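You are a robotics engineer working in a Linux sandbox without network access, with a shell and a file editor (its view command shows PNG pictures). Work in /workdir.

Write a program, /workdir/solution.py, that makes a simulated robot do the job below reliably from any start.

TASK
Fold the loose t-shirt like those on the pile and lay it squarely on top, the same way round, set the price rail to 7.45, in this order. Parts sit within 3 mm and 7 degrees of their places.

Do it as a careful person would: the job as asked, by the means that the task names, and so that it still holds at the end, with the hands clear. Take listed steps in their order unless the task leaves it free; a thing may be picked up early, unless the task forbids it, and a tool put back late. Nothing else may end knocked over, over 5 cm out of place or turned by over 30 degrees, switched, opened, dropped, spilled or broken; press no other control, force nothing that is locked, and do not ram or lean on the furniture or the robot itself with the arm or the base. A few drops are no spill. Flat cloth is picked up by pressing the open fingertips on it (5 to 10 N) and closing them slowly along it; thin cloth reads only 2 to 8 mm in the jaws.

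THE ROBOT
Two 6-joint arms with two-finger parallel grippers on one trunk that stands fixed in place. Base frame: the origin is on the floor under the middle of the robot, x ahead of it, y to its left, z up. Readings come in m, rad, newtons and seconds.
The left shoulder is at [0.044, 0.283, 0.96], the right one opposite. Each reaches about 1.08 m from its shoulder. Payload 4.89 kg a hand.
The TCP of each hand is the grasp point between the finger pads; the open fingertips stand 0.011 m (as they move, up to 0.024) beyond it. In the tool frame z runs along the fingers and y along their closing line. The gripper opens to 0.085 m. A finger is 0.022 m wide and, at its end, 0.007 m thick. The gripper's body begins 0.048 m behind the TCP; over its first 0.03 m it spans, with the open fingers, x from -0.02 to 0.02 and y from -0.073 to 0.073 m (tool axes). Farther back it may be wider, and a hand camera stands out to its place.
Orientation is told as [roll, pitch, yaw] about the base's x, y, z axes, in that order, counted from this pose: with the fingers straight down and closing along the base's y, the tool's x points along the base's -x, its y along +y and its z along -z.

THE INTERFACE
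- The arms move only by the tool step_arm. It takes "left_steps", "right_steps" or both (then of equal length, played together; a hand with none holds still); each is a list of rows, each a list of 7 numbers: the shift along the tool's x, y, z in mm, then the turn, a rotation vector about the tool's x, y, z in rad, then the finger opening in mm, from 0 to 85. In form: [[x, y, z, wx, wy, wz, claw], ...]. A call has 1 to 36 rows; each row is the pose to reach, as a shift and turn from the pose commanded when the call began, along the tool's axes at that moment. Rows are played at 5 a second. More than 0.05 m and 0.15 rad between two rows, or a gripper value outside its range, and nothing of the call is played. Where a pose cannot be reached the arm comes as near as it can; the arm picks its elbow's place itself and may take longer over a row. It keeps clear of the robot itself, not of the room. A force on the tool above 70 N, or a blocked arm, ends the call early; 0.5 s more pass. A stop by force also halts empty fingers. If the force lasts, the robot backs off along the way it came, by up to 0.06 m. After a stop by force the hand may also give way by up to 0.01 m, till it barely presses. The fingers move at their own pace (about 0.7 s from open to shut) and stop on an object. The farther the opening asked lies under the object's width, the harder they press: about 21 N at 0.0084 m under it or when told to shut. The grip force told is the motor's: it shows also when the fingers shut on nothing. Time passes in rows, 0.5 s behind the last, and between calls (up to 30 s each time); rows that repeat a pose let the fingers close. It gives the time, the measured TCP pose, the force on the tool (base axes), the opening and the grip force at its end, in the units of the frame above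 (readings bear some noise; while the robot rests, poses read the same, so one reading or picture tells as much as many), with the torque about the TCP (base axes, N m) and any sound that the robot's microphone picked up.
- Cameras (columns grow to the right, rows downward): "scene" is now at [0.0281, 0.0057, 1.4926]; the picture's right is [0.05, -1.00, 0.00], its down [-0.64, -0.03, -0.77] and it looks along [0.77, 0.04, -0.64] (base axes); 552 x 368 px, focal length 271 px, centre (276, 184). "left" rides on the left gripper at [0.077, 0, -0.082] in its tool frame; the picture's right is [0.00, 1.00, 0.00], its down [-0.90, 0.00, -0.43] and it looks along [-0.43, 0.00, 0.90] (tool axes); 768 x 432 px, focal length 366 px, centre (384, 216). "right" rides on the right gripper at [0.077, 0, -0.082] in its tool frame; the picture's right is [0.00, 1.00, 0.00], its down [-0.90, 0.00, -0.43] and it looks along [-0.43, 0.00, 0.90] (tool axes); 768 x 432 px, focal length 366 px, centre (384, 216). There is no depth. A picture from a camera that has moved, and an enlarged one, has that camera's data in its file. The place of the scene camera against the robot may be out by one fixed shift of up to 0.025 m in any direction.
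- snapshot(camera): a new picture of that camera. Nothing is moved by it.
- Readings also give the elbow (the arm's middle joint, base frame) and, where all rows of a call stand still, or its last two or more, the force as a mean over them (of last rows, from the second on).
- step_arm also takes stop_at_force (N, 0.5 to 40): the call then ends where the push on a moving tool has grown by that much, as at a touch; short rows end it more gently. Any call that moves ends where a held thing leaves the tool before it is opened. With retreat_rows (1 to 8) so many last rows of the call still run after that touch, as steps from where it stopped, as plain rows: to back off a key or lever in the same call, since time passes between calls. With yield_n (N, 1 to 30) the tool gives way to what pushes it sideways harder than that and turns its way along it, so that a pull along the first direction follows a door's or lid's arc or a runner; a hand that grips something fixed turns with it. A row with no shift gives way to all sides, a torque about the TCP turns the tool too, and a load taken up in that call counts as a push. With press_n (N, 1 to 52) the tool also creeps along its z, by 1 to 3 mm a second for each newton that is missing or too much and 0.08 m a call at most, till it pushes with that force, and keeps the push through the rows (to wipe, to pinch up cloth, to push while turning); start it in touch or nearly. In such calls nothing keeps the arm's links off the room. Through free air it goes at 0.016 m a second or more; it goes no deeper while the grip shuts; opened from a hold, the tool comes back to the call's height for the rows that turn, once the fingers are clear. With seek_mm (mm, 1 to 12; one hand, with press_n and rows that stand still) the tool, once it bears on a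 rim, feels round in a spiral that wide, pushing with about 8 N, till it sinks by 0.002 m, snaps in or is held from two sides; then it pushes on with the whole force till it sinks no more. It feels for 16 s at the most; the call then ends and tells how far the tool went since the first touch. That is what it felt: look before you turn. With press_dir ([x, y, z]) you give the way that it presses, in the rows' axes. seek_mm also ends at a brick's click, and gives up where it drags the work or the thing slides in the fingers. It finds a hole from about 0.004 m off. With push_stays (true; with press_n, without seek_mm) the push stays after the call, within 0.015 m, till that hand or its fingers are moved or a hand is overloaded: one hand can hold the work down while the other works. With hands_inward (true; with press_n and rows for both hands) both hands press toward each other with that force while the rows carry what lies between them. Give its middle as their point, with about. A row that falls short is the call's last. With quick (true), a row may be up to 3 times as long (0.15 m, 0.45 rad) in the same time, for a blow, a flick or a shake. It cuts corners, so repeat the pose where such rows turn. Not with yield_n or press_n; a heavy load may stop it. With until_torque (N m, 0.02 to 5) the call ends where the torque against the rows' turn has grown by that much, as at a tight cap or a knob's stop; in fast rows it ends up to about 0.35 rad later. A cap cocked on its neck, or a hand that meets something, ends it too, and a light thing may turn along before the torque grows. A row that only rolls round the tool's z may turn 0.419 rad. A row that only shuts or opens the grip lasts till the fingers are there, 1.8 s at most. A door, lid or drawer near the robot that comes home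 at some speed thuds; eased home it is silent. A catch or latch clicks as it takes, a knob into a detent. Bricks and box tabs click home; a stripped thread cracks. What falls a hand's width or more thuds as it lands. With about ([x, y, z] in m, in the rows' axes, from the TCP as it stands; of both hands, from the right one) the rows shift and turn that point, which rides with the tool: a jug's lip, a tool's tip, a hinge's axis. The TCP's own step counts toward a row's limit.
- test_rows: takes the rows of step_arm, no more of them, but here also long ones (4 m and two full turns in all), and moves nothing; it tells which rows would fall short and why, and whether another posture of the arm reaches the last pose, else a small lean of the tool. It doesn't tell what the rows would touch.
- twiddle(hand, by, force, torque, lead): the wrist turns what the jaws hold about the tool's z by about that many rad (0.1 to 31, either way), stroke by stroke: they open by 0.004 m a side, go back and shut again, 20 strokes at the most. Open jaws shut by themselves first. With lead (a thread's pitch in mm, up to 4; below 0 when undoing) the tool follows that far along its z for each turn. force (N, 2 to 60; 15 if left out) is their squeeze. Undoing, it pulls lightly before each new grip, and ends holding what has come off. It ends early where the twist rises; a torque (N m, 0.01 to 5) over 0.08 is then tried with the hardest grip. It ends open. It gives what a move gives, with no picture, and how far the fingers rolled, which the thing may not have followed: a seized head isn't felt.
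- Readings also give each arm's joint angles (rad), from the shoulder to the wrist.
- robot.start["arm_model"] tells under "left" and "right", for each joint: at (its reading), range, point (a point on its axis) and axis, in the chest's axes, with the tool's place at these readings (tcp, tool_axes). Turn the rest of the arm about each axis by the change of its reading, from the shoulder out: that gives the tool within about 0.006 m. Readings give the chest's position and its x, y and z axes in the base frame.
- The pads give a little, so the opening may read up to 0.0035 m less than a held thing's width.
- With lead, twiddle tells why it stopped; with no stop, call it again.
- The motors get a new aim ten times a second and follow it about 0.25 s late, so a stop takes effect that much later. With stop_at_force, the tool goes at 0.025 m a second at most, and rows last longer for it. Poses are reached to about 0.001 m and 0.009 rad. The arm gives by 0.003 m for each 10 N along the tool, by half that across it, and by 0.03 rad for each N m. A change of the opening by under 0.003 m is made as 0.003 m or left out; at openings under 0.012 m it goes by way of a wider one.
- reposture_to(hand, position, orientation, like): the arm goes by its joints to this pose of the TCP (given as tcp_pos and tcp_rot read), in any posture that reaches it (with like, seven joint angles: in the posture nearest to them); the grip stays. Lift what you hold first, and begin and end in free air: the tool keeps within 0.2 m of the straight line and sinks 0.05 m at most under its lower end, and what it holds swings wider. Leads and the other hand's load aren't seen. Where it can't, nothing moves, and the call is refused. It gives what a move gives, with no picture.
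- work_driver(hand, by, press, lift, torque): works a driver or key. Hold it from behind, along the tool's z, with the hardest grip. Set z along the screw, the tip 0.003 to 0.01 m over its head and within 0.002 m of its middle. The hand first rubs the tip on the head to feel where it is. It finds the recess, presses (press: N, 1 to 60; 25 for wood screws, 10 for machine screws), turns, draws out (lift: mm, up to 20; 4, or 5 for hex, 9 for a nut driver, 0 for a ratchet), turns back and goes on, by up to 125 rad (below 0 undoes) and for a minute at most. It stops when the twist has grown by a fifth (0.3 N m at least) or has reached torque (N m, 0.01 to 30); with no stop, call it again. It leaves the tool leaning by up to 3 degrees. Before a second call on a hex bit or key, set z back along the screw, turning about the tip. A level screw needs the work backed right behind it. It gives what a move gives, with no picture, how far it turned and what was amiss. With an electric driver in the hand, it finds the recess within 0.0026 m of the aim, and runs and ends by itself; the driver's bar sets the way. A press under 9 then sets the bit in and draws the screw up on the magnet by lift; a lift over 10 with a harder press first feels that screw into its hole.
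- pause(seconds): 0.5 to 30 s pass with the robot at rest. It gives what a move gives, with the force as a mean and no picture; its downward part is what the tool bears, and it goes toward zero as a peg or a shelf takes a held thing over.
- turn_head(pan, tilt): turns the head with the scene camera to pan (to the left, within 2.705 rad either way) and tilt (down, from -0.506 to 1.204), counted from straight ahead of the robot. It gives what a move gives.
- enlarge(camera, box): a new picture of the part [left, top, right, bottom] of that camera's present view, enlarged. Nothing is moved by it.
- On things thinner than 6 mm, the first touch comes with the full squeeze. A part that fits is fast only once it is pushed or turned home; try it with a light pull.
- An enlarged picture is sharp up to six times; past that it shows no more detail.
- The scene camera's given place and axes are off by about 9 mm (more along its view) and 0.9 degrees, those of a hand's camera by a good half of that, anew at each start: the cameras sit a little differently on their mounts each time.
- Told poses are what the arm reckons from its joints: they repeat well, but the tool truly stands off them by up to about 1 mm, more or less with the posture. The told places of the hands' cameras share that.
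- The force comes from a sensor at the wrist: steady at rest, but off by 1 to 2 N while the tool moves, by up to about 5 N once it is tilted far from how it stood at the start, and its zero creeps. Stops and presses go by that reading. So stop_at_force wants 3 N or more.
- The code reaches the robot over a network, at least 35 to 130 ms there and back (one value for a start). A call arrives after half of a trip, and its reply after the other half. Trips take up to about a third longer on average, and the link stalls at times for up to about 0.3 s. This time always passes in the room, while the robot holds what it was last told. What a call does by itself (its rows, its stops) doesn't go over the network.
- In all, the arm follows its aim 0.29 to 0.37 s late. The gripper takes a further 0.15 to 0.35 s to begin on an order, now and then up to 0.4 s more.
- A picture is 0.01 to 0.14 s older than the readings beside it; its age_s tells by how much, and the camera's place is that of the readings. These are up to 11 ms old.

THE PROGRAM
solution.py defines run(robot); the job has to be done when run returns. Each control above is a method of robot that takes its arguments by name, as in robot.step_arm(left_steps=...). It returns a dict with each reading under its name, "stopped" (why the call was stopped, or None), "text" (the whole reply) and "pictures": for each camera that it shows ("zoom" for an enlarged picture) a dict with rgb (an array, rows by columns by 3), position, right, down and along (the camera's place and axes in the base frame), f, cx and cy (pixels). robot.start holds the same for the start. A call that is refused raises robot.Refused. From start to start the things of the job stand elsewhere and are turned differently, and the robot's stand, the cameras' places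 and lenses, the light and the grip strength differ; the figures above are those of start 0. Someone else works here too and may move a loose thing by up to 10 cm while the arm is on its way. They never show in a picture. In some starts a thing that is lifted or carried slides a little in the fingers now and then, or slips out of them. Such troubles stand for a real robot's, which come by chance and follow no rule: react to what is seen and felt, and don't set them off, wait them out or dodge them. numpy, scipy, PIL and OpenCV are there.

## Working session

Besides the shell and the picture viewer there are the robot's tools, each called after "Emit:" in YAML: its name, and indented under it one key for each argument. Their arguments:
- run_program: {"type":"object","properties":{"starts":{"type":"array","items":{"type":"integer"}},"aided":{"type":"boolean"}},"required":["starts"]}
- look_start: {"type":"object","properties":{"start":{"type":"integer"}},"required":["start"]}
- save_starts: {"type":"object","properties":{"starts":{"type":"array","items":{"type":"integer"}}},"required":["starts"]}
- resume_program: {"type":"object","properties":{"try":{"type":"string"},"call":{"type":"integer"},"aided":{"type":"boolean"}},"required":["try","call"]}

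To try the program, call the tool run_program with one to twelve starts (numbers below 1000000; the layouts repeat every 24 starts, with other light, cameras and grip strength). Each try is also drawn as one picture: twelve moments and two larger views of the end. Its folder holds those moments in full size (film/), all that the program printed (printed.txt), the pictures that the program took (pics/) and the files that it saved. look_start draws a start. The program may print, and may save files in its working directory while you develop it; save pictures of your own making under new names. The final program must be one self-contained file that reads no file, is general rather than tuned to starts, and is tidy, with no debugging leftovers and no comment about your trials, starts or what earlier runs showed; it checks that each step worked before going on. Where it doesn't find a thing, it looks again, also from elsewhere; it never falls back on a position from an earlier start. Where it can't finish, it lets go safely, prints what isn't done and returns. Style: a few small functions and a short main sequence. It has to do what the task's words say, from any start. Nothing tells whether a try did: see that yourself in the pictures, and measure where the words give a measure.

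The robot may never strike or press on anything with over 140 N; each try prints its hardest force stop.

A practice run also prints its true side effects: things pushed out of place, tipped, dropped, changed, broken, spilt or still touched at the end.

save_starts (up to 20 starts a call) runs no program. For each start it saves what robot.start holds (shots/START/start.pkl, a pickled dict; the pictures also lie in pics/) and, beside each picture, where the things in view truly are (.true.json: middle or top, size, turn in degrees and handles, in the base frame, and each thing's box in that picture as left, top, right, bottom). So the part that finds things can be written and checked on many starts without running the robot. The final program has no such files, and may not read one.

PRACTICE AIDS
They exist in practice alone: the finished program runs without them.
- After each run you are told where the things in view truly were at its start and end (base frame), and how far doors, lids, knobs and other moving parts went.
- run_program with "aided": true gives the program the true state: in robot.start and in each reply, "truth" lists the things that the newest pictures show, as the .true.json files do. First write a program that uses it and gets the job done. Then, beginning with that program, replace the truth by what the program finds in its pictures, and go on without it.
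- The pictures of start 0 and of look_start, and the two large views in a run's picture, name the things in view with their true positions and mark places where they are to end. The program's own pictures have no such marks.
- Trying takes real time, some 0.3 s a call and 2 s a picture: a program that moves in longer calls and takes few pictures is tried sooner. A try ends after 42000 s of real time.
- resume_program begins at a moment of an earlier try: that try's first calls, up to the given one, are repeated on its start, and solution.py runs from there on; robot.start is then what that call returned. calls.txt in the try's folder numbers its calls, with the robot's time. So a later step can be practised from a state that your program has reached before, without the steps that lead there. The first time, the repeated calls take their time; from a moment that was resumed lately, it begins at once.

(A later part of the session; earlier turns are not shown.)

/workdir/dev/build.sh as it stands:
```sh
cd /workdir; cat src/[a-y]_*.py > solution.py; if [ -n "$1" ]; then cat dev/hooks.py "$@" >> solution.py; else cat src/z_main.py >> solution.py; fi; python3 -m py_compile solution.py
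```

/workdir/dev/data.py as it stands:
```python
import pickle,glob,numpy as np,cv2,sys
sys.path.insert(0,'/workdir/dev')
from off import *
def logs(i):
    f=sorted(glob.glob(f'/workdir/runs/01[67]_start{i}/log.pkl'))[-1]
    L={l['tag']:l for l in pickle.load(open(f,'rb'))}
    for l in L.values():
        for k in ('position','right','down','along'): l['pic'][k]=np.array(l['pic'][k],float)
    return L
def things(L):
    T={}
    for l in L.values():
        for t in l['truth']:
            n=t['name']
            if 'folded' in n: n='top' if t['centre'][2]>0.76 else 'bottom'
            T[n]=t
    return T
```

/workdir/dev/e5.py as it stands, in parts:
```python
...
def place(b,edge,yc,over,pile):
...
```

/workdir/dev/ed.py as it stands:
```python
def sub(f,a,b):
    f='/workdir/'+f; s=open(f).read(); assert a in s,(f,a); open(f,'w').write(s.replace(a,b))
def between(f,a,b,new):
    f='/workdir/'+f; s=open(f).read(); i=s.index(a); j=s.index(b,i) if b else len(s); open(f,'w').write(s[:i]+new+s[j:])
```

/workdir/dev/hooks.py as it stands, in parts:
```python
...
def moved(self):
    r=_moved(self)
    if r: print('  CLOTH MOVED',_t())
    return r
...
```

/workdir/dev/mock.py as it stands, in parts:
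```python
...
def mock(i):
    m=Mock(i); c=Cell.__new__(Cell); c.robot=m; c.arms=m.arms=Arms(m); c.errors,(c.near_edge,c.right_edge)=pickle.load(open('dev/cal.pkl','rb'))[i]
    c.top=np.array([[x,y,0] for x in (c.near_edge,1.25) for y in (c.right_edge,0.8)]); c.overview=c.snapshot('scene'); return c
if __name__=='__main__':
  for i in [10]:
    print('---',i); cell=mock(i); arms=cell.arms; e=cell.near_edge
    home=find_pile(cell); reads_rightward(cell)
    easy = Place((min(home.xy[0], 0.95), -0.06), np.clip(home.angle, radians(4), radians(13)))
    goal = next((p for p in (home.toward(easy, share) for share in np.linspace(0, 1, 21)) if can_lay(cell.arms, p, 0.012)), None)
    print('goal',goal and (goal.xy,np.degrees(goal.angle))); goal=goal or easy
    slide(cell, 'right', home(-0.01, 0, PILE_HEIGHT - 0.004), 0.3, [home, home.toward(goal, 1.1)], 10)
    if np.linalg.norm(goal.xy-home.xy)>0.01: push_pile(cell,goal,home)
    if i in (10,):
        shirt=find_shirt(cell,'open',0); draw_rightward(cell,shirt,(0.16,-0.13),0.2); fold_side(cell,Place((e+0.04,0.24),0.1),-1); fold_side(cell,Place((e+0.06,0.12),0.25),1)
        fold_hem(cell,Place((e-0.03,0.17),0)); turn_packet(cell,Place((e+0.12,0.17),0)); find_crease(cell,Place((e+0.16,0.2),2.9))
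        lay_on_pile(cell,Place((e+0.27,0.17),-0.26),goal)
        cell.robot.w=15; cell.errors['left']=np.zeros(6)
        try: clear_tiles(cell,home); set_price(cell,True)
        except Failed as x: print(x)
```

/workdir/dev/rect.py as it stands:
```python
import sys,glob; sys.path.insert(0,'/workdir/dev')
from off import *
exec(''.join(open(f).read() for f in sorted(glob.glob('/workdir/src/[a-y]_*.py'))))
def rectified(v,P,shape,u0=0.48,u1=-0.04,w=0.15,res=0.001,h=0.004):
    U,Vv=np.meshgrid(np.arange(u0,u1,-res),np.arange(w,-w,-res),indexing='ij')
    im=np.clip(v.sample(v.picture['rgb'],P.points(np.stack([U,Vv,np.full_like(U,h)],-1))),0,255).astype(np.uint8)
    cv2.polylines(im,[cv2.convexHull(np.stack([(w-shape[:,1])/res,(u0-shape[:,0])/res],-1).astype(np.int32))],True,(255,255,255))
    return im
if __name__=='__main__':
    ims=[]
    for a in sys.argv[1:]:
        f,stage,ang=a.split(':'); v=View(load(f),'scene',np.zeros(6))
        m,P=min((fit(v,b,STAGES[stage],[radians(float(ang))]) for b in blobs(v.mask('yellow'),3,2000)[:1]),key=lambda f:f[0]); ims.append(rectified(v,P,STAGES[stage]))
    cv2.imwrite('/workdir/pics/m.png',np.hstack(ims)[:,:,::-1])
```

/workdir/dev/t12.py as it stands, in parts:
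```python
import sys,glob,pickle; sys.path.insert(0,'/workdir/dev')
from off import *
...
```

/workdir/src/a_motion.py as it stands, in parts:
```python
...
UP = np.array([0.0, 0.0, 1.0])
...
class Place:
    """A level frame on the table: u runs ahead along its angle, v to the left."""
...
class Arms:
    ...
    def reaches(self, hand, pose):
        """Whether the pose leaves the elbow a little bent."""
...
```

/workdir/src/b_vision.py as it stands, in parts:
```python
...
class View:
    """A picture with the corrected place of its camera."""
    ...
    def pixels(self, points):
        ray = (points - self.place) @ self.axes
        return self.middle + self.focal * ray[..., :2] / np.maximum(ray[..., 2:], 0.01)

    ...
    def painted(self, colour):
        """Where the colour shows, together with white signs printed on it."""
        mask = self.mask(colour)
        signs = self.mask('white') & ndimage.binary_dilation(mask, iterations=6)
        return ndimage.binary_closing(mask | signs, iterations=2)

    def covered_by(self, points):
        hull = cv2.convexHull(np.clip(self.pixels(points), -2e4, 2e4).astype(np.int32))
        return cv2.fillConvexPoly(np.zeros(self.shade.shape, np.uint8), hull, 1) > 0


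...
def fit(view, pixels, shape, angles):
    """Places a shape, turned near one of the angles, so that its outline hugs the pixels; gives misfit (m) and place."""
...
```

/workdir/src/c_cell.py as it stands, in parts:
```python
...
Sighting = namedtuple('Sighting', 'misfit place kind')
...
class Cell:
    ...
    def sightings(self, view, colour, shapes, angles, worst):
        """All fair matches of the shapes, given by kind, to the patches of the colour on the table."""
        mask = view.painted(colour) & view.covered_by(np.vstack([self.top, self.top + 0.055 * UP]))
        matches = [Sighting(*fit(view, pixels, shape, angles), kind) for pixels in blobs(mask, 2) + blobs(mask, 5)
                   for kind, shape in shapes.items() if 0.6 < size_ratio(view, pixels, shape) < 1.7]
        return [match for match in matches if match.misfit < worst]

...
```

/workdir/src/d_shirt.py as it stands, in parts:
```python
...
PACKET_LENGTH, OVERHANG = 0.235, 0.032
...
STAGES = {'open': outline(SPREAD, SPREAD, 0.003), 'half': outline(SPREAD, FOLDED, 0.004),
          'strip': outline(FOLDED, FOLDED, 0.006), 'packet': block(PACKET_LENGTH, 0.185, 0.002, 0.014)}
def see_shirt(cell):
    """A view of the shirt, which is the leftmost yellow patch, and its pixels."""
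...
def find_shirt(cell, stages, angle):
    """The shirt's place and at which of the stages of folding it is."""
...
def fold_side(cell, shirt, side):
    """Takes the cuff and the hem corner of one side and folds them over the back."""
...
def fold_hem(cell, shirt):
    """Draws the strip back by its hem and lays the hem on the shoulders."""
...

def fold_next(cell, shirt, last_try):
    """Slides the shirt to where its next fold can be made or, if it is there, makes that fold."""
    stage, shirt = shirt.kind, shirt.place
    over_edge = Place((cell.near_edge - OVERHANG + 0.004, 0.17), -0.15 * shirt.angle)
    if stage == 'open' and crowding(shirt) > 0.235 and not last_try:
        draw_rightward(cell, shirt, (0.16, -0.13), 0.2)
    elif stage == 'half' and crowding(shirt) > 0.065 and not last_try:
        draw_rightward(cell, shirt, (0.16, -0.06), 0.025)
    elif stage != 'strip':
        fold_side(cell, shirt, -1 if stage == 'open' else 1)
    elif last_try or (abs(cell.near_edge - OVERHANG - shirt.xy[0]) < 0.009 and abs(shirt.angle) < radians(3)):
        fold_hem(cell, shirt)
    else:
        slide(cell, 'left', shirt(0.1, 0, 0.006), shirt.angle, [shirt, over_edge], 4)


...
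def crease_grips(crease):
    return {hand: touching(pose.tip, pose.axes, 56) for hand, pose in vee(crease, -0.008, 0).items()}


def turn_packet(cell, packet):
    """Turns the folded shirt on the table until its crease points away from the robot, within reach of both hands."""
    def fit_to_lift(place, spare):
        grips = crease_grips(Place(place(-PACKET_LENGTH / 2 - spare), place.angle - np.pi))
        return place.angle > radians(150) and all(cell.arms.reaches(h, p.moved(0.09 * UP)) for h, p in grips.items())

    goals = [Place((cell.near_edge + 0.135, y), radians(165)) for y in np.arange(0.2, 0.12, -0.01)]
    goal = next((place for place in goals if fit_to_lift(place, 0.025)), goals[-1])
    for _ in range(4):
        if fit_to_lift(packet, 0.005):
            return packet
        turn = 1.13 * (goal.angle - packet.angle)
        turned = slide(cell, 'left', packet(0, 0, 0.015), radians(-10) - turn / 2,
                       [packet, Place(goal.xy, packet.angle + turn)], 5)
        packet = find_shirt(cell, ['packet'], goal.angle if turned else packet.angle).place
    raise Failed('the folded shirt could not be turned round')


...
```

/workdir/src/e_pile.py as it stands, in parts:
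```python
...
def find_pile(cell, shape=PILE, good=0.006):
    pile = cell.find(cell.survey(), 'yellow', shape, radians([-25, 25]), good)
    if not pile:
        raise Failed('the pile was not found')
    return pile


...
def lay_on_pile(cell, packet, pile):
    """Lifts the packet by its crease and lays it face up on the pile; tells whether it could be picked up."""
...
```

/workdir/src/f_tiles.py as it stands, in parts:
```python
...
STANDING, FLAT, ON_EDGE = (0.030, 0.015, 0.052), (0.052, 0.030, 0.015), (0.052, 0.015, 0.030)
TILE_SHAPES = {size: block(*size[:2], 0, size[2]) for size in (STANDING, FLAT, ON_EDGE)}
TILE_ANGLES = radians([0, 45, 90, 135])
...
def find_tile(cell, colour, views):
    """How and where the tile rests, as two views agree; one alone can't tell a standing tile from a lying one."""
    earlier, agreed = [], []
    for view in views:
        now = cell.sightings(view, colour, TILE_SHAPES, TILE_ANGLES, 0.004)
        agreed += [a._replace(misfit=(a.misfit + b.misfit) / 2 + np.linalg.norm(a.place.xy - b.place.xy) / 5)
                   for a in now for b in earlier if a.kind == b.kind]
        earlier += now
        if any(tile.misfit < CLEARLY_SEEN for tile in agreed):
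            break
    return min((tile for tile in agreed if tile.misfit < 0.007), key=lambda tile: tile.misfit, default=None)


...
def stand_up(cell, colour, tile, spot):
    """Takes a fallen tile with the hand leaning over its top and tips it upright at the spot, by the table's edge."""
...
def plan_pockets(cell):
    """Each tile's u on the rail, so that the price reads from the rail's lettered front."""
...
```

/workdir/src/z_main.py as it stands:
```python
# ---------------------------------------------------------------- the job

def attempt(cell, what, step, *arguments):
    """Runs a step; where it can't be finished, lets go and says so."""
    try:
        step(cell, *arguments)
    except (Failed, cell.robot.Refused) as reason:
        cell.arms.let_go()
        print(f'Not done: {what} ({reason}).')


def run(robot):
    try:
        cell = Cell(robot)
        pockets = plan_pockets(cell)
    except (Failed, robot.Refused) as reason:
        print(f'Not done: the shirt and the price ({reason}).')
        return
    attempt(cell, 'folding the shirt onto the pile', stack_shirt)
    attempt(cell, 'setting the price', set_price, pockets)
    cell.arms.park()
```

```bash
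cd /workdir && cat > dev/t14.py <<'E'
import sys,time; sys.path.insert(0,'dev')
from mock import *
i=int(sys.argv[1]); col=sys.argv[2]
c=mock(i); L=c.robot.L; T=things(L); print([(n,t['centre'],t['yaw']) for n,t in T.items() if col in n and 'tile' in n],c.near_edge,c.right_edge)
t=[t for n,t in T.items() if col in n and 'tile' in n][0]
ims=[]
for tag in ('zr','v3','v2','v1','v0','v4'):
    if tag not in L: continue
    cam='scene' if tag[0]=='z' else 'right'; v=View(L[tag]['pic'],cam,c.errors[cam])
    print(tag,[(s.kind[2],round(s.misfit*1e3,1),s.place.xy.round(3)) for s in c.sightings(v,col,TILE_SHAPES,TILE_ANGLES,0.004) if np.linalg.norm(s.place.xy-t['centre'][:2])<0.04])
    m=v.painted(col)& v.covered_by(np.vstack([c.top, c.top + 0.055 * UP])); im=v.picture['rgb'].copy(); im[m&~ndimage.binary_erosion(m)]=(255,255,0)
    p=v.pixels(np.array(t['centre'])-0.74*UP); ims.append(cv2.resize(cv2.getRectSubPix(im,(120,120),tuple(map(float,p))),(360,360),interpolation=0))
cv2.imwrite('pics/m.png',np.hstack(ims)[:,:,::-1])
E
python3 dev/t14.py 7 black
```

```text
[('black point tile', [0.622, 0.152, 0.766], 20.0)] 0.5990000000000001 -0.44899999999999973
zr [(0.052, np.float64(1.0), array([0.625, 0.155])), (0.015, np.float64(3.7), array([0.641, 0.159])), (0.03, np.float64(1.2), array([0.635, 0.157])), (0.052, np.float64(1.0), array([0.625, 0.155])), (0.015, np.float64(3.7), array([0.641, 0.159])), (0.03, np.float64(1.2), array([0.635, 0.157]))]
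v3 []
v2 []
v1 []
v4 []
```

View /workdir/pics/m.png

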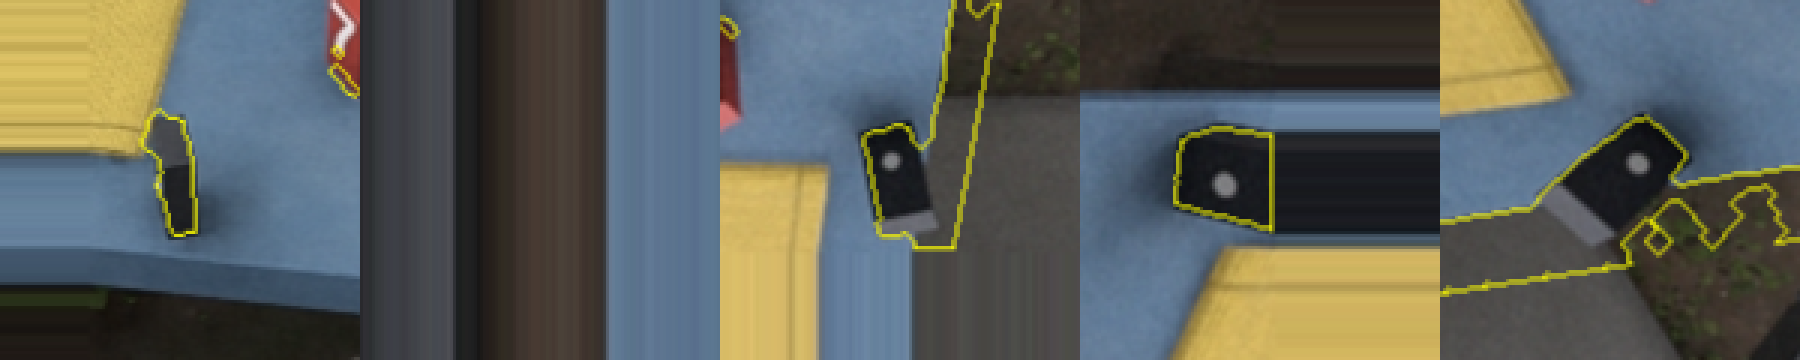

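```bash
cd /workdir && python3 - <<'E'
import sys; sys.path.insert(0,'/workdir/dev')
from ed import *
f='src/f_tiles.py'
sub(f,"""        earlier += now
""","""        agreed += [a._replace(misfit=a.misfit + 0.005) for a in now if a.kind == STANDING]
        earlier += now
""")
between('dev/mock.py',"if __name__",None,'''if __name__=='__main__':
  for i in [0,10]:
    print('---',i); cell=mock(i); arms=cell.arms; e=cell.near_edge
    home=find_pile(cell); print(plan_pockets(cell))
    shirt=find_shirt(cell,['open'],0); fold_next(cell,shirt,False); fold_side(cell,Place((e+0.04,0.24),0.1),-1); fold_side(cell,Place((e+0.06,0.12),0.25),1)
    print('hem'); fold_hem(cell,Place((e-0.03,0.17),0))
    print('turn'); real=find_shirt; ns=turn_packet.__globals__
    ns['find_shirt']=lambda c,s,a: Sighting(0,Place((e+0.135,0.17),a),'packet')
    try: print(turn_packet(cell,Place((e+0.16,0.17),0)).xy)
    except Failed as x: print(x)
    ns['find_shirt']=real
    fc=ns['find_crease']; ns['find_crease']=lambda c,p: Place((e+0.25,0.15),-0.26); print(lay_on_pile(cell,None,Place((0.93,-0.06),0.1))); ns['find_crease']=fc
    cell.robot.w=15
    for a in (0,1,2,3,4,5): print('stand',a); stand_up(cell,'red',Sighting(0,Place((0.7,-0.3),a),ON_EDGE),np.array([e+0.07,0,0]))
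    for f,a in ((clear_tiles,()),(bring_pile_near,()),(set_price,({'red':0.038},))):
        try: f(cell,*a)
        except Failed as x: print(x)
''')
E
python3 dev/mock.py 2>&1 | uniq -c | head -60
```

```text
      1 --- 0
      1 {'green': -0.076, 'red': -0.038, 'black': 0.0, 'blue': 0.038, 'purple': 0.076}
      1      unreachable left [0.969 0.001 0.09 ]
      1      unreachable left [0.969 0.001 0.049]
      1      unreachable left [0.969 0.001 0.008]
      1      unreachable left [0.979 0.024 0.024]
      1      unreachable left [0.964 0.243 0.012]
      1      unreachable left [0.947 0.268 0.12 ]
      1      unreachable left [0.986 0.034 0.091]
      1      unreachable left [0.986 0.034 0.05 ]
      1      unreachable left [0.993 0.048 0.009]
      1      unreachable left [0.995 0.058 0.024]
      1      unreachable left [0.965 0.275 0.012]
      1      unreachable left [0.947 0.299 0.12 ]
      1 hem
      1      unreachable right [0.856 0.104 0.038]
      1 turn
      1      unreachable right [0.856 0.104 0.12 ]
      1 [0.732 0.17 ]
      1      unreachable right [0.855 0.103 0.119]
      1 True
      1 stand 0
      1 stand 1
      1 stand 2
      1 stand 3
      1 stand 4
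      1 stand 5
      5      unreachable right [ 0.94  -0.131  0.077]
      1 the pile could not be brought within reach
      1 these tiles are not in their pockets: 7
      1 --- 10
      1 {'green': -0.076, 'red': -0.038, 'black': 0.0, 'blue': 0.038, 'purple': 0.076}
      1 Traceback (most recent call last):
      1   File "/workdir/dev/mock.py", line 33, in <module>
      1     shirt=find_shirt(cell,['open'],0); fold_next(cell,shirt,False); fold_side(cell,Place((e+0.04,0.24),0.1),-1); fold_side(cell,Place((e+0.06,0.12),0.25),1)
      1   File "<string>", line 565, in find_shirt
      1 rect.Failed: the shirt does not lie in a shape that can be folded
```

```bash
cd /workdir && cat > dev/t15.py <<'E'
import sys,time; sys.path.insert(0,'dev')
from mock import *
for i in range(12):
    c=mock(i); v,p=see_shirt(c); m,P=fit(v,p,STAGES['open'],radians([-15,15])); print(i,round(m*1e3,1),P.xy,np.degrees(P.angle).round(1),len(p),p.min(0),p.max(0))
arms=c.arms
for e in (0.599,0.649):
  for y in np.arange(0.2,0.1,-0.01):
    pl=Place((e+0.135,y),radians(165))
    print(e,round(y,2),[all(arms.reaches(h,p.moved(0.09*UP)) for h,p in crease_grips(Place(pl(-PACKET_LENGTH/2-s),pl.angle-np.pi)).items()) for s in (0,0.01,0.02,0.03)])
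E
python3 dev/t15.py
```

```text
0 0.6 [0.633 0.228] 2.1 39545 [148.5  88.5] [441.5 271.5]
1 84.0 [0.761 0.153] 16.1 9348 [ 0.5 55.5] [117.5 237.5]
2 0.7 [0.661 0.201] -0.9 40992 [179.5  85.5] [476.5 270.5]
3 107.2 [0.919 0.153] 12.4 4124 [ 0.5 31.5] [ 84.5 139.5]
4 0.9 [0.639 0.225] 1.0 42776 [151.5  83.5] [455.5 277.5]
5 1.3 [0.665 0.257] -2.8 40982 [134.5  85.5] [446.5 273.5]
6 0.9 [0.645 0.264] -1.7 41036 [119.5  88.5] [430.5 279.5]
7 0.9 [0.658 0.34 ] -1.1 37642 [107.5  76.5] [416.5 263.5]
8 0.8 [0.64  0.242] 2.3 40408 [126.5  89.5] [423.5 273.5]
9 103.9 [0.779 0.184] 14.5 5698 [ 0.5 52.5] [ 93.5 199.5]
10 103.5 [0.903 0.212] 12.8 4796 [ 0.5 25.5] [ 91.5 136.5]
11 0.9 [0.633 0.259] -0.1 45676 [119.5  82.5] [439.5 282.5]
0.599 0.2 [True, True, True, True]
0.599 0.19 [True, True, True, True]
0.599 0.18 [True, True, True, True]
0.599 0.17 [True, True, True, True]
0.599 0.16 [True, True, True, True]
0.599 0.15 [True, True, True, True]
0.599 0.14 [True, True, True, True]
0.599 0.13 [True, True, True, True]
0.599 0.12 [True, True, True, True]
0.599 0.11 [True, True, True, True]
0.649 0.2 [False, False, False, False]
0.649 0.19 [False, False, False, False]
0.649 0.18 [False, False, False, False]
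0.649 0.17 [True, False, False, False]
0.649 0.16 [True, True, False, False]
0.649 0.15 [True, True, False, False]
0.649 0.14 [True, True, False, False]
0.649 0.13 [True, True, False, False]
0.649 0.12 [True, True, False, False]
0.649 0.11 [True, False, False, False]
```

```bash
cd /workdir && python3 - <<'E'
import sys; sys.path.insert(0,'/workdir/dev')
from ed import *
f='src/d_shirt.py'
between(f,'def fold_next','def fold_next','''def work_line(cell):
    """The y along which both hands reach the packet's far end: further right, the further off the table is."""
    return 0.15 - 0.9 * (cell.near_edge - 0.6)


''')
sub(f,"OVERHANG + 0.004, 0.17)","OVERHANG + 0.004, work_line(cell))")
between(f,'    def fit_to_lift','        turn = 1.13','''    goal = Place((cell.near_edge + 0.13, work_line(cell) + 0.04), radians(165))
    for _ in range(4):
        grips = crease_grips(Place(packet(0.005 - PACKET_LENGTH / 2), packet.angle - np.pi))
        if packet.angle > radians(150) and all(cell.arms.reaches(h, p.moved(0.09 * UP)) for h, p in grips.items()):
            return packet
''')
E
bash dev/build.sh src/z_main.py
```

```text
(no output)
```

Emit:
run_program:
  starts: [0,10,17,18,7,1]
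  aided: true

```text
start 0: the program ran to its end; ended at 530 s after 256 calls; force stops 0; side effects: none; picture: runs/020_start0/film.png
truly, at the start (base frame, m): yellow t-shirt middle [0.864, 0.236, 0.742], its own corners (two of the hem, then the upper outer ends) [[0.639, 0.061, 0.742], [0.627, 0.394, 0.742], [0.97, 0.492, 0.743], [0.988, -0.012, 0.743]], the middle of its top edge [1.067, 0.243, 0.742], 100% lying open; price rail middle [0.727, -0.258, 0.753], turned -89.0 degrees; green pound tile middle [0.725, -0.429, 0.766], turned 48.0 degrees; red seven tile middle [0.65, -0.094, 0.766], turned -138.0 degrees; black point tile middle [0.646, -0.343, 0.766], turned -120.0 degrees; blue four tile middle [0.689, 0.025, 0.766], turned 173.0 degrees; purple five tile middle [0.644, -0.275, 0.766], turned 133.0 degrees
truly, at the end (base frame, m): yellow t-shirt middle [0.94, -0.205, 0.796], its own corners (two of the hem, then the upper outer ends) [[1.009, -0.116, 0.784], [1.036, -0.22, 0.791], [0.977, -0.183, 0.791], [0.984, -0.218, 0.803]], the middle of its top edge [1.051, -0.173, 0.783], 30% lying open; price rail middle [0.724, -0.254, 0.753], turned -90.0 degrees; green pound tile middle [0.724, -0.178, 0.779], turned 90.0 degrees; red seven tile middle [0.724, -0.217, 0.779], turned -90.0 degrees; black point tile middle [0.724, -0.255, 0.779], turned -90.0 degrees; blue four tile middle [0.724, -0.292, 0.779], turned -90.0 degrees; purple five tile middle [0.723, -0.331, 0.779], turned -90.0 degrees; blue seed tube middle [0.736, -0.85, 0.769], turned -90.0 degrees; soil tamper middle [0.803, -0.85, 0.775], turned -90.0 degrees; dust blower middle [0.736, -0.916, 0.782], turned -90.0 degrees
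], [17, -27], [-1, 28]] neck [91, -9] z 0.002 top 0.033
find_shirt -> packet 6.8mm (0.747 0.199 159.8) t=259 
      true corners [[-88, 98], [-99, -85], [112, -86], [108, 92]] own [[116, -42], [112, 29], [36, -22], [21, 34]] neck [111, -8] z 0.002 top 0.040
find_pile -> (0.945 -0.195 30.1) t=259 
find_pile -> (0.947 -0.134 21.4) t=273 
bring_pile_near -> (0.945 -0.195 30.1) (0.947 -0.134 21.4) t=273 
find_crease -> (0.844 0.163 -23.9) t=273 
      true corners [[-9, -98], [-10, 86], [-220, 73], [-205, -105]] own [[-221, 29], [-213, -41], [-140, 14], [-122, -40]] neck [-214, -5] z 0.002 top 0.040
holds_cloth -> True t=284 6.8 7.7
find_pile -> (0.952 -0.136 22.5) t=309 
      true corners [[-113, -88], [92, -107], [100, 88], [-98, 98]] own [[86, 58], [77, -48], [34, 6], [28, -29]] neck [107, -9] z 0.043 top 0.079
find_pile -> (0.947 -0.200 18.4) t=323 
      true corners [[-111, -89], [95, -104], [98, 91], [-100, 96]] own [[85, 61], [78, -46], [34, 7], [29, -28]] neck [107, -7] z 0.043 top 0.079
home_in green -> up 1.1mm (0.724 -0.429 48.6) t=333 
   set_down right [ 0.724 -0.182  0.046] short by 0.0085 [-0.4, 0.5, 0.9] w 14.7 (right hand): the force on the tool changed
  NOT ARRIVED t=354 stopped in row 5 (right hand): it sank and bears again, or is held fro {'press_n': 5, 'seek_mm': 4} right want [ 0.723 -0.183  0.054] got [ 0.725 -0.181  0.042]
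seat_tile -> True t=354 foot 0.0088 w 14.7
home_in red -> up 0.9mm (0.649 -0.093 41.6) t=369 
   set_down right [ 0.724 -0.217  0.046] short by -0.0005 [-0.1, 0.4, 1.3] w 14.7  (right hand): the force on the tool change
seat_tile -> True t=384 foot 0.0125 w 14.7
home_in black -> up 1.8mm (0.645 -0.343 60.7) t=404 
   set_down right [ 0.725 -0.255  0.046] short by 0.0111 [-0.8, 0.4, 0.3] w 14.7 (right hand): the force on the tool changed
seat_tile -> True t=440 foot 0.0123 w 14.7
home_in blue -> up 0.6mm (0.754 -0.072 119.8) t=454 
   set_down right [ 0.724 -0.293  0.046] short by 0.0111 [-0.8, -0.3, 0.9] w 14.7 (right hand): the force on the tool changed
  NOT ARRIVED t=477 stopped in row 5 (right hand): it sank and bears again, or is held fro {'press_n': 5, 'seek_mm': 4} right want [ 0.725 -0.293  0.057] got [ 0.725 -0.295  0.045]
seat_tile -> True t=477 foot 0.0117 w 14.7
home_in purple -> up 0.9mm (0.643 -0.275 133.0) t=489 
   set_down right [ 0.724 -0.33   0.046] short by 0.0100 [-0.8, 0.4, 0.6] w 14.7 (right hand): the force on the tool changed
seat_tile -> True t=523 foot 0.0120 w 14.7
unseated -> [] t=529

start 10: the program ran to its end; ended at 701 s after 351 calls; force stops 0; side effects: none; picture: runs/020_start10/film.png
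truly, at the start (base frame, m): yellow t-shirt middle [0.923, 0.347, 0.742], its own corners (two of the hem, then the upper outer ends) [[0.668, 0.219, 0.742], [0.72, 0.548, 0.742], [1.076, 0.578, 0.743], [0.996, 0.08, 0.742]], the middle of its top edge [1.123, 0.315, 0.742], 100% lying open; price rail middle [0.763, -0.166, 0.753], turned -90.0 degrees; green pound tile middle [0.702, -0.129, 0.766], turned 102.0 degrees; red seven tile middle [0.713, 0.069, 0.766], turned 101.0 degrees; black point tile middle [0.792, 0.026, 0.766], turned -130.0 degrees; blue four tile middle [0.853, 0.122, 0.766], turned 116.0 degrees; purple five tile middle [0.745, -0.013, 0.766], turned -91.0 degrees
truly, at the end (base frame, m): yellow t-shirt middle [0.959, -0.133, 0.794], its own corners (two of the hem, then the upper outer ends) [[1.011, -0.014, 0.782], [1.037, -0.145, 0.787], [0.994, -0.107, 0.791], [1.026, -0.134, 0.799]], the middle of its top edge [1.077, -0.113, 0.776], 32% lying open; price rail middle [0.763, -0.165, 0.753], turned -90.0 degrees; green pound tile middle [0.763, -0.09, 0.779], turned 90.0 degrees; red seven tile middle [0.763, -0.128, 0.779], turned 90.0 degrees; black point tile middle [0.763, -0.166, 0.779], turned -90.0 degrees; blue four tile middle [0.763, -0.204, 0.779], turned 90.0 degrees; purple five tile middle [0.762, -0.241, 0.779], turned -90.0 degrees; blue seed tube middle [0.786, -0.75, 0.769], turned -90.0 degrees; dust blower middle [0.786, -0.816, 0.782], turned -90.0 degrees; soil tamper middle [0.853, -0.75, 0.775], turned -90.0 degrees; purple seed tube middle [0.719, -0.882, 0.769], turned -90.0 degrees; yellow seed tube middle [0.853, -0.816, 0.769], turned -90.0 degrees; red seed tube middle [0.786, -0.882, 0.769],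 turned -90.0 degrees
, [-108, -84], [89, -102], [108, 95]] own [[93, -53], [98, 19], [33, -26], [25, 39]] neck [112, 4] z 0.002 top 0.033
find_pile -> (0.952 -0.142 23.0) t=469 
find_pile -> (0.953 -0.119 20.5) t=482 
bring_pile_near -> (0.952 -0.142 23.0) (0.953 -0.119 20.5) t=482 
find_crease -> (0.902 0.113 -22.0) t=482 
      true corners [[-7, -100], [-12, 84], [-209, 84], [-210, -113]] own [[-209, 35], [-208, -37], [-146, 14], [-133, -51]] neck [-223, -24] z 0.002 top 0.033
holds_cloth -> True t=491 5.5 6.0
find_pile -> (0.958 -0.118 25.7) t=516 
      true corners [[-107, -90], [101, -111], [118, 74], [-93, 97]] own [[88, 88], [66, -41], [39, 8], [60, -28]] neck [115, -26] z 0.038 top 0.076
  NOT ARRIVED t=521  {} right want [0.997 0.038 0.012] got [0.964 0.044 0.126]
  NOT ARRIVED t=526 stopped in row 17 (right hand): the arm was blocked (forearm on someth {} right want [ 0.986 -0.016  0.012] got [ 0.99  -0.015  0.039]
  NOT ARRIVED t=526  {} right want [0.992 0.014 0.012] got [ 0.991 -0.008  0.045]
find_pile -> (0.960 -0.128 18.7) t=532 
      true corners [[-106, -91], [103, -109], [117, 77], [-94, 97]] own [[85, 92], [67, -40], [39, 9], [60, -26]] neck [115, -23] z 0.036 top 0.075
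home_in green -> up 1.4mm (0.702 -0.129 103.0) t=543 
   set_down right [ 0.763 -0.09   0.046] short by 0.0035 [-0.2, 0.6, 0.5] w 14.7 (right hand): the force on the tool changed
seat_tile -> True t=558 foot 0.0165 w 14.7
home_in red -> up 1.4mm (0.688 -0.073 120.5) t=575 
   set_down right [ 0.763 -0.128  0.046] short by 0.0110 [0.1, -0.4, 0.9] w 14.7 (right hand): the force on the tool changed
  NOT ARRIVED t=598 stopped in row 5 (right hand): it sank and bears again, or is held fro {'press_n': 5, 'seek_mm': 4} right want [ 0.763 -0.128  0.057] got [ 0.764 -0.128  0.046]
seat_tile -> True t=598 foot 0.0133 w 14.7
home_in black -> up 1.4mm (0.693 -0.190 120.4) t=620 
   set_down right [ 0.763 -0.165  0.046] short by -0.0004 [-0.2, 0.8, 0.3] w 15.2  (right hand): the force on the tool change
seat_tile -> True t=636 foot 0.0126 w 15.2
home_in blue -> up 0.4mm (0.689 -0.248 119.5) t=649 
   set_down right [ 0.763 -0.203  0.046] short by 0.0106 [0.4, 0.5, 0.2] w 14.7 (right hand): the force on the tool changed
seat_tile -> True t=667 foot 0.0167 w 14.7
home_in purple -> up 0.7mm (0.692 -0.311 120.3) t=679 
   set_down right [ 0.763 -0.241  0.046] short by 0.0004 [0.5, 0.4, 1.0] w 14.7  (right hand): the force on the tool change
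seat_tile -> True t=695 foot 0.0134 w 14.7
unseated -> [] t=701

start 17: the program ran to its end; ended at 562 s after 296 calls; force stops 0; side effects: none; picture: runs/020_start17/film.png
truly, at the start (base frame, m): yellow t-shirt middle [0.869, 0.252, 0.742], its own corners (two of the hem, then the upper outer ends) [[0.616, 0.121, 0.742], [0.664, 0.45, 0.742], [1.019, 0.485, 0.743], [0.946, -0.015, 0.743]], the middle of its top edge [1.07, 0.222, 0.742], 100% lying open; price rail middle [0.717, -0.225, 0.753], turned -93.0 degrees; green pound tile middle [0.708, -0.506, 0.766], turned 179.0 degrees; red seven tile middle [0.749, -0.053, 0.766], turned 44.0 degrees; black point tile middle [0.639, -0.333, 0.766], turned 4.0 degrees; blue four tile middle [0.806, -0.326, 0.766], turned -120.0 degrees; purple five tile middle [0.779, -0.258, 0.766], turned -75.0 degrees
truly, at the end (base frame, m): yellow t-shirt middle [1.024, -0.239, 0.795], its own corners (two of the hem, then the upper outer ends) [[1.12, -0.171, 0.789], [1.122, -0.287, 0.786], [1.056, -0.198, 0.796], [1.07, -0.251, 0.794]], the middle of its top edge [1.136, -0.237, 0.782], 29% lying open; price rail middle [0.717, -0.222, 0.753], turned -93.0 degrees; green pound tile middle [0.721, -0.147, 0.779], turned -94.0 degrees; red seven tile middle [0.719, -0.184, 0.779], turned 86.0 degrees; black point tile middle [0.716, -0.223, 0.779], turned 86.0 degrees; blue four tile middle [0.715, -0.26, 0.779], turned -94.0 degrees; purple five tile middle [0.712, -0.299, 0.779], turned 87.0 degrees; blue seed tube middle [0.736, -0.85, 0.769], turned -90.0 degrees; soil tamper middle [0.803, -0.85, 0.775], turned -90.0 degrees
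.228 2.5) (0.960 -0.075 3.6) t=320 
find_crease -> (0.865 0.175 -18.8) t=320 
      true corners [[-19, -97], [-14, 85], [-225, 69], [-215, -97]] own [[-223, 16], [-218, -40], [-123, 46], [-133, -22]] neck [-215, -1] z 0.002 top 0.034
holds_cloth -> True t=329 4.8 5.2
find_pile -> (0.967 -0.076 3.3) t=355 
      true corners [[-108, -96], [96, -107], [95, 89], [-102, 85]] own [[94, 59], [90, -58], [28, 34], [40, -19]] neck [106, -8] z 0.042 top 0.081
find_pile -> (1.000 -0.166 3.0) t=370 
      true corners [[-109, -94], [94, -106], [96, 89], [-102, 87]] own [[93, 58], [88, -58], [28, 35], [38, -18]] neck [106, -8] z 0.042 top 0.081
find_pile -> (1.031 -0.237 4.4) t=384 
      true corners [[-112, -90], [91, -106], [96, 90], [-100, 91]] own [[94, 59], [87, -57], [28, 37], [38, -17]] neck [105, -8] z 0.042 top 0.081
home_in green -> up 0.5mm (0.708 -0.505 178.6) t=401 
   set_down right [ 0.721 -0.147  0.046] short by 0.0113 [0.3, -0.4, 0.5] w 14.9 (right hand): the force on the tool changed
  NOT ARRIVED t=426 stopped in row 5 (right hand): it sank and bears again, or is held fro {'press_n': 5, 'seek_mm': 4} right want [ 0.72  -0.147  0.057] got [ 0.72  -0.15   0.044]
seat_tile -> True t=426 foot 0.0111 w 14.9
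home_in red -> up 0.8mm (0.692 -0.072 119.2) t=438 
   set_down right [ 0.719 -0.184  0.046] short by 0.0102 [0.2, -1.2, 1.3] w 14.9 (right hand): the force on the tool changed
  NOT ARRIVED t=459 stopped in row 5 (right hand): it sank and bears again, or is held fro {'press_n': 5, 'seek_mm': 4} right want [ 0.719 -0.185  0.056] got [ 0.719 -0.184  0.046]
seat_tile -> True t=459 foot 0.0130 w 14.9
home_in black -> up 1.8mm (0.641 -0.331 5.8) t=474 
   set_down right [ 0.717 -0.221  0.046] short by 0.0106 [0.8, 0.1, -0.6] w 14.9 (right hand): the force on the tool changed
seat_tile -> True t=490 foot 0.0131 w 14.9
home_in blue -> up 0.6mm (0.805 -0.398 119.3) t=503 
   set_down right [ 0.715 -0.26   0.046] short by 0.0103 [-0.2, -0.5, -0.7] w 14.9 (right hand): the force on the tool changed
seat_tile -> True t=520 foot 0.0132 w 14.9
home_in purple -> up 0.5mm (0.748 -0.386 119.4) t=533 
   set_down right [ 0.713 -0.297  0.046] short by 0.0106 [0.4, -1.4, 0.1] w 14.9 (right hand): the force on the tool changed
  NOT ARRIVED t=556 stopped in row 5 (right hand): it sank and bears again, or is held fro {'press_n': 5, 'seek_mm': 4} right want [ 0.713 -0.297  0.056] got [ 0.711 -0.299  0.045]
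seat_tile -> True t=556 foot 0.0122 w 14.9
unseated -> [] t=562

start 18: the program ran to its end; ended at 964 s after 490 calls; force stops 3, the hardest at 85 N; side effects: shop pile was pushed out of place; picture: runs/020_start18/film.png
truly, at the start (base frame, m): yellow t-shirt middle [0.877, 0.276, 0.742], its own corners (two of the hem, then the upper outer ends) [[0.632, 0.13, 0.742], [0.661, 0.462, 0.742], [1.013, 0.518, 0.743], [0.97, 0.015, 0.743]], the middle of its top edge [1.079, 0.259, 0.742], 100% lying open; price rail middle [0.688, -0.239, 0.753], turned -82.0 degrees; green pound tile middle [0.615, -0.188, 0.766], turned 96.0 degrees; red seven tile middle [0.658, 0.014, 0.766], turned 24.0 degrees; black point tile middle [0.62, -0.302, 0.766], turned -112.0 degrees; blue four tile middle [0.731, -0.015, 0.766], turned -138.0 degrees; purple five tile middle [0.768, -0.471, 0.766], turned 59.0 degrees; folded yellow t-shirt middle [0.969, -0.275, 0.771], turned -121.0 degrees; folded yellow t-shirt middle [0.967, -0.267, 0.75], turned -124.0 degrees
truly, at the end (base frame, m): yellow t-shirt middle [0.722, -0.011, 0.766], its own corners (two of the hem, then the upper outer ends) [[0.871, -0.034, 0.755], [0.736, -0.149, 0.766], [0.768, -0.045, 0.755], [0.757, -0.022, 0.775]], the middle of its top edge [0.777, -0.012, 0.764], 25% lying open; price rail middle [0.686, -0.31, 0.753], turned -83.0 degrees; green pound tile middle [0.676, -0.235, 0.779], turned 97.0 degrees; red seven tile middle [0.681, -0.273, 0.779], turned 97.0 degrees; black point tile middle [0.686, -0.31, 0.779], turned -83.0 degrees; blue four tile middle [0.691, -0.348, 0.779], turned 98.0 degrees; purple five tile middle [0.695, -0.385, 0.779],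 turned -82.0 degrees; blue seed tube middle [0.736, -0.85, 0.769], turned -90.0 degrees; soil tamper middle [0.803, -0.85, 0.775], turned -90.0 degrees
-0.070 120.3) t=587 
   set_down right [ 0.681 -0.275  0.046] short by -0.0003 [0.2, 1.0, 1.6] w 14.8  (right hand): the force on the tool change
seat_tile -> True t=604 foot 0.0127 w 14.8
home_in black -> up 2.2mm (0.620 -0.302 69.9) t=632 
   set_down right [0.666 0.    0.033] short by 0.0003 [0.8, 0.5, 0.2] w 14.8 (right hand): the force on the tool changed
home_in blue -> FLAT 1.7mm (0.856 -0.226 95.6) t=665 
toward_top blue -> (0.856 -0.226 275.6) t=667 
  NOT ARRIVED t=676 stopped in row 3 (right hand): the held thing left the tool; the comma {} right want [ 0.856 -0.23   0.11 ] got [ 0.857 -0.231  0.109]
   TAKE FAILED right [ 0.856 -0.225  0.006] 20.0
home_in purple -> up 0.8mm (0.769 -0.470 60.2) t=699 
   set_down right [ 0.697 -0.388  0.046] short by 0.0022 [1.0, 0.8, 0.3] w 14.8  (right hand): the force on the tool change
seat_tile -> True t=715 foot 0.0152 w 14.8
home_in black -> up 1.5mm (0.666 0.001 120.3) t=736 
   set_down right [ 0.686 -0.312  0.046] short by 0.0015 [0.4, 0.8, 0.4] w 14.8  (right hand): the force on the tool change
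seat_tile -> True t=754 foot 0.0145 w 14.8
home_in blue -> FLAT 1.2mm (0.832 -0.220 97.3) t=774 
toward_top blue -> (0.832 -0.220 277.3) t=776 
   set_down right [0.666 0.    0.025] short by 0.0123 [-1.5, 2.4, 3.5] w 31.2 (right hand): the force on the tool changed
home_in blue -> FLAT 2.0mm (0.632 0.000 -8.2) t=820 
   set_down right [ 0.638 -0.148  0.003] short by -0.0002 [0.9, 0.7, 0.7] w 30.0 (right hand): the force on the tool changed
home_in blue -> FLAT 0.8mm (0.639 -0.148 120.6) t=850 
toward_top blue -> (0.639 -0.148 120.6) t=851 
   set_down right [0.638 0.128 0.025] short by 0.0002 [-1.1, 2.3, 3.2] w 30.0 (right hand): the force on the tool changed
home_in blue -> up 1.2mm (0.638 0.130 90.4) t=891 
   set_down right [ 0.69  -0.35   0.046] short by 0.0160 [0.7, 0.5, 0.5] w 14.8 (right hand): the force on the tool changed
  NOT ARRIVED t=914 stopped in row 5 (right hand): it sank and bears again, or is held fro {'press_n': 5, 'seek_mm': 4} right want [ 0.69  -0.351  0.061] got [ 0.691 -0.349  0.05 ]
seat_tile -> False t=914 foot 0.0171 w 14.8
   set_down right [ 0.638 -0.148  0.033] short by 0.0043 [1.2, 0.2, 0.3] w 14.8 (right hand): the force on the tool changed
home_in blue -> up 1.2mm (0.637 -0.146 119.8) t=936 
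   set_down right [ 0.69  -0.347  0.046] short by 0.0003 [0.8, 0.4, 0.9] w 14.8  (right hand): the force on the tool change
seat_tile -> True t=957 foot 0.0133 w 14.8
unseated -> [] t=963

start 7: the program ran to its end; ended at 789 s after 398 calls; force stops 0; side effects: none; picture: runs/020_start7/film.png
truly, at the start (base frame, m): yellow t-shirt middle [0.887, 0.335, 0.742], its own corners (two of the hem, then the upper outer ends) [[0.652, 0.174, 0.742], [0.66, 0.507, 0.742], [1.008, 0.585, 0.743], [0.996, 0.081, 0.743]], the middle of its top edge [1.09, 0.331, 0.742], 100% lying open; price rail middle [0.691, -0.182, 0.753], turned -93.0 degrees; green pound tile middle [0.771, -0.358, 0.766], turned -25.0 degrees; red seven tile middle [0.721, 0.081, 0.766], turned -142.0 degrees; black point tile middle [0.622, 0.152, 0.766], turned 20.0 degrees; blue four tile middle [0.636, -0.095, 0.766], turned 95.0 degrees; purple five tile middle [0.787, 0.082, 0.766], turned -117.0 degrees; folded yellow t-shirt middle [0.922, -0.1, 0.771], turned -93.0 degrees; folded yellow t-shirt middle [0.92, -0.1, 0.75], turned -96.0 degrees
truly, at the end (base frame, m): yellow t-shirt middle [0.921, -0.098, 0.794], its own corners (two of the hem, then the upper outer ends) [[1.015, -0.018, 0.783], [0.997, -0.139, 0.788], [0.965, -0.086, 0.79], [0.967, -0.125, 0.803]], the middle of its top edge [1.036, -0.113, 0.782], 31% lying open; price rail middle [0.694, -0.176, 0.753], turned -93.0 degrees; green pound tile middle [0.699, -0.099, 0.779], turned 88.0 degrees; red seven tile middle [0.696, -0.138, 0.779], turned -93.0 degrees; black point tile middle [0.694, -0.175, 0.779], turned 87.0 degrees; blue four tile middle [0.692, -0.214, 0.779], turned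 87.0 degrees; purple five tile middle [0.689, -0.251, 0.779], turned -94.0 degrees; blue seed tube middle [0.736, -0.75, 0.769], turned -90.0 degrees; soil tamper middle [0.803, -0.75, 0.775], turned -90.0 degrees; dust blower middle [0.736, -0.816, 0.782], turned -90.0 degrees; purple seed tube middle [0.669, -0.882, 0.769], turned -90.0 degrees; yellow seed tube middle [0.803, -0.816, 0.769], turned -90.0 degrees; red seed tube middle [0.736, -0.882, 0.769], turned -90.0 degrees
me_in black -> up 1.8mm (0.639 -0.318 120.0) t=524 
   set_down right [ 0.691 -0.18   0.046] short by 0.0147 [1.0, -0.8, 0.4] w 14.8 (right hand): the force on the tool changed
  NOT ARRIVED t=544 stopped in row 5 (right hand): it sank and bears again, or is held fro {'press_n': 5, 'seek_mm': 4} right want [ 0.691 -0.18   0.061] got [ 0.692 -0.18   0.05 ]
seat_tile -> False t=544 foot 0.0173 w 14.8
   set_down right [0.668 0.092 0.033] short by 0.0042 [0.9, -0.1, 1.1] w 14.8 (right hand): the force on the tool changed
home_in blue -> up 1.1mm (0.636 -0.094 95.0) t=567 
   set_down right [ 0.69  -0.217  0.046] short by 0.0146 [0.7, -0.4, 0.7] w 14.8 (right hand): the force on the tool changed
  NOT ARRIVED t=590 stopped in row 5 (right hand): it sank and bears again, or is held fro {'press_n': 5, 'seek_mm': 4} right want [ 0.691 -0.217  0.061] got [ 0.69  -0.218  0.049]
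seat_tile -> True t=590 foot 0.0165 w 14.8
home_in purple -> up 0.6mm (0.876 -0.264 120.1) t=602 
   set_down right [ 0.688 -0.254  0.046] short by 0.0136 [0.9, -0.9, -0.2] w 14.8 (right hand): the force on the tool changed
seat_tile -> True t=636 foot 0.0160 w 14.8
home_in red -> up 1.0mm (0.660 0.003 180.0) t=655 
   set_down right [ 0.695 -0.14   0.046] short by 0.0111 [1.1, -1.1, 1.3] w 15.1 (right hand): the force on the tool changed
  NOT ARRIVED t=681 stopped in row 5 (right hand): it sank and bears again, or is held fro {'press_n': 5, 'seek_mm': 4} right want [ 0.693 -0.139  0.057] got [ 0.695 -0.143  0.044]
seat_tile -> True t=681 foot 0.0110 w 14.8
home_in black -> up 2.0mm (0.667 0.092 119.5) t=708 
   set_down right [ 0.694 -0.175  0.046] short by 0.0150 [0.3, -0.2, -0.4] w 14.8 (right hand): the force on the tool changed
  NOT ARRIVED t=729 stopped in row 5 (right hand): it sank and bears again, or is held fro {'press_n': 5, 'seek_mm': 4} right want [ 0.694 -0.175  0.061] got [ 0.694 -0.176  0.051]
seat_tile -> False t=729 foot 0.0177 w 14.8
   set_down right [0.65  0.002 0.033] short by 0.0045 [-0.1, -0.5, 0.7] w 14.8 (right hand): the force on the tool changed
home_in black -> up 1.9mm (0.649 0.003 119.5) t=762 
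   set_down right [ 0.694 -0.175  0.046] short by 0.0112 [0.6, -0.2, 0.6] w 14.8 (right hand): the force on the tool changed
  NOT ARRIVED t=784 stopped in row 5 (right hand): it sank and bears again, or is held fro {'press_n': 5, 'seek_mm': 4} right want [ 0.695 -0.174  0.057] got [ 0.695 -0.174  0.046]
seat_tile -> True t=784 foot 0.0131 w 14.8
unseated -> [] t=789

start 1: the program ran to its end; ended at 373 s after 205 calls; force stops 0; side effects: none; picture: runs/020_start1/film.png
truly, at the start (base frame, m): yellow t-shirt middle [0.928, 0.319, 0.742], its own corners (two of the hem, then the upper outer ends) [[0.674, 0.19, 0.742], [0.725, 0.519, 0.742], [1.08, 0.55, 0.743], [1.003, 0.052, 0.743]], the middle of its top edge [1.129, 0.288, 0.742], 100% lying open; price rail middle [0.69, -0.257, 0.753], turned 82.0 degrees; green pound tile middle [0.7, 0.069, 0.766], turned 41.0 degrees; red seven tile middle [0.726, 0.003, 0.766], turned 164.0 degrees; black point tile middle [0.778, -0.089, 0.766], turned 19.0 degrees; blue four tile middle [0.706, -0.083, 0.766], turned -57.0 degrees; purple five tile middle [0.635, -0.063, 0.766], turned 136.0 degrees
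truly, at the end (base frame, m): yellow t-shirt middle [0.879, 0.253, 0.742], its own corners (two of the hem, then the upper outer ends) [[0.648, 0.086, 0.742], [0.65, 0.419, 0.742], [0.994, 0.504, 0.743], [0.999, 0.021, 0.745]], the middle of its top edge [1.08, 0.251, 0.742], 100% lying open; price rail middle [0.691, -0.254, 0.753], turned 82.0 degrees; green pound tile middle [0.68, -0.329, 0.779], turned 82.0 degrees; red seven tile middle [0.686, -0.292, 0.779], turned -98.0 degrees; black point tile middle [0.691, -0.254, 0.779], turned 82.0 degrees; blue four tile middle [0.696, -0.216, 0.779], turned 82.0 degrees; purple five tile middle [0.702, -0.179, 0.779], turned -98.0 degrees; blue seed tube middle [0.736, -0.75, 0.769], turned -90.0 degrees; soil tamper middle [0.803, -0.75, 0.775], turned -90.0 degrees; dust blower middle [0.736, -0.816, 0.782], turned -90.0 degrees; purple seed tube middle [0.669, -0.882, 0.769], turned -90.0 degrees; yellow seed tube middle [0.803, -0.816, 0.769], turned -90.0 degrees; red seed tube middle [0.736, -0.882, 0.769], turned -90.0 degrees
find_pile -> (0.959 -0.077 2.3) t=37 
home_in green -> up 0.9mm (0.700 0.070 41.4) t=78 
   set_down right [ 0.644 -0.124  0.033] short by -0.0002 [0.6, -0.1, 0.9] w 14.9 (right hand): the force on the tool changed
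home_in red -> up 1.1mm (0.725 0.004 164.1) t=122 
   set_down right [ 0.792 -0.248  0.033] short by -0.0000 [0.5, -0.3, 1.0] w 14.9 (right hand): the force on the tool changed
home_in black -> up 1.7mm (0.778 -0.088 19.7) t=159 
   set_down right [ 0.784 -0.312  0.033] short by -0.0003 [0.6, -0.1, 0.7] w 14.9 (right hand): the force on the tool changed
find_shirt -> open 0.8mm (0.699 0.354 -8.6) t=186 
Not done: folding the shirt onto the pile (the shirt does not lie in a shape that can be folded).
home_in green -> up 1.6mm (0.644 -0.125 120.6) t=212 
   set_down right [ 0.679 -0.332  0.046] short by 0.0109 [0.6, -1.0, -0.1] w 14.9 (right hand): the force on the tool changed
  NOT ARRIVED t=237 stopped in row 5 (right hand): it sank and bears again, or is held fro {'press_n': 5, 'seek_mm': 4} right want [ 0.679 -0.333  0.057] got [ 0.679 -0.333  0.046]
seat_tile -> True t=237 foot 0.0135 w 14.9
home_in red -> up 0.9mm (0.792 -0.248 119.5) t=250 
   set_down right [ 0.684 -0.294  0.046] short by 0.0105 [0.4, -0.3, -0.6] w 14.9 (right hand): the force on the tool changed
seat_tile -> True t=267 foot 0.0136 w 14.9
home_in black -> up 1.4mm (0.784 -0.311 120.0) t=281 
   set_down right [ 0.689 -0.256  0.046] short by 0.0102 [0.5, -0.7, 0.3] w 14.9 (right hand): the force on the tool changed
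  NOT ARRIVED t=303 stopped in row 5 (right hand): it sank and bears again, or is held fro {'press_n': 5, 'seek_mm': 4} right want [ 0.689 -0.256  0.056] got [ 0.69  -0.256  0.046]
seat_tile -> True t=303 foot 0.0128 w 14.9
home_in blue -> up 1.0mm (0.706 -0.083 123.5) t=316 
   set_down right [ 0.696 -0.217  0.046] short by 0.0102 [0.7, 0.0, -0.5] w 14.9 (right hand): the force on the tool changed
seat_tile -> True t=333 foot 0.0131 w 14.9
home_in purple -> up 0.8mm (0.634 -0.062 136.4) t=346 
   set_down right [ 0.7   -0.179  0.046] short by 0.0112 [0.6, -0.8, 0.2] w 14.9 (right hand): the force on the tool changed
  NOT ARRIVED t=367 stopped in row 5 (right hand): it sank and bears again, or is held fro {'press_n': 5, 'seek_mm': 4} right want [ 0.7   -0.18   0.057] got [ 0.701 -0.179  0.046]
seat_tile -> True t=367 foot 0.0133 w 14.9
unseated -> [] t=373
```

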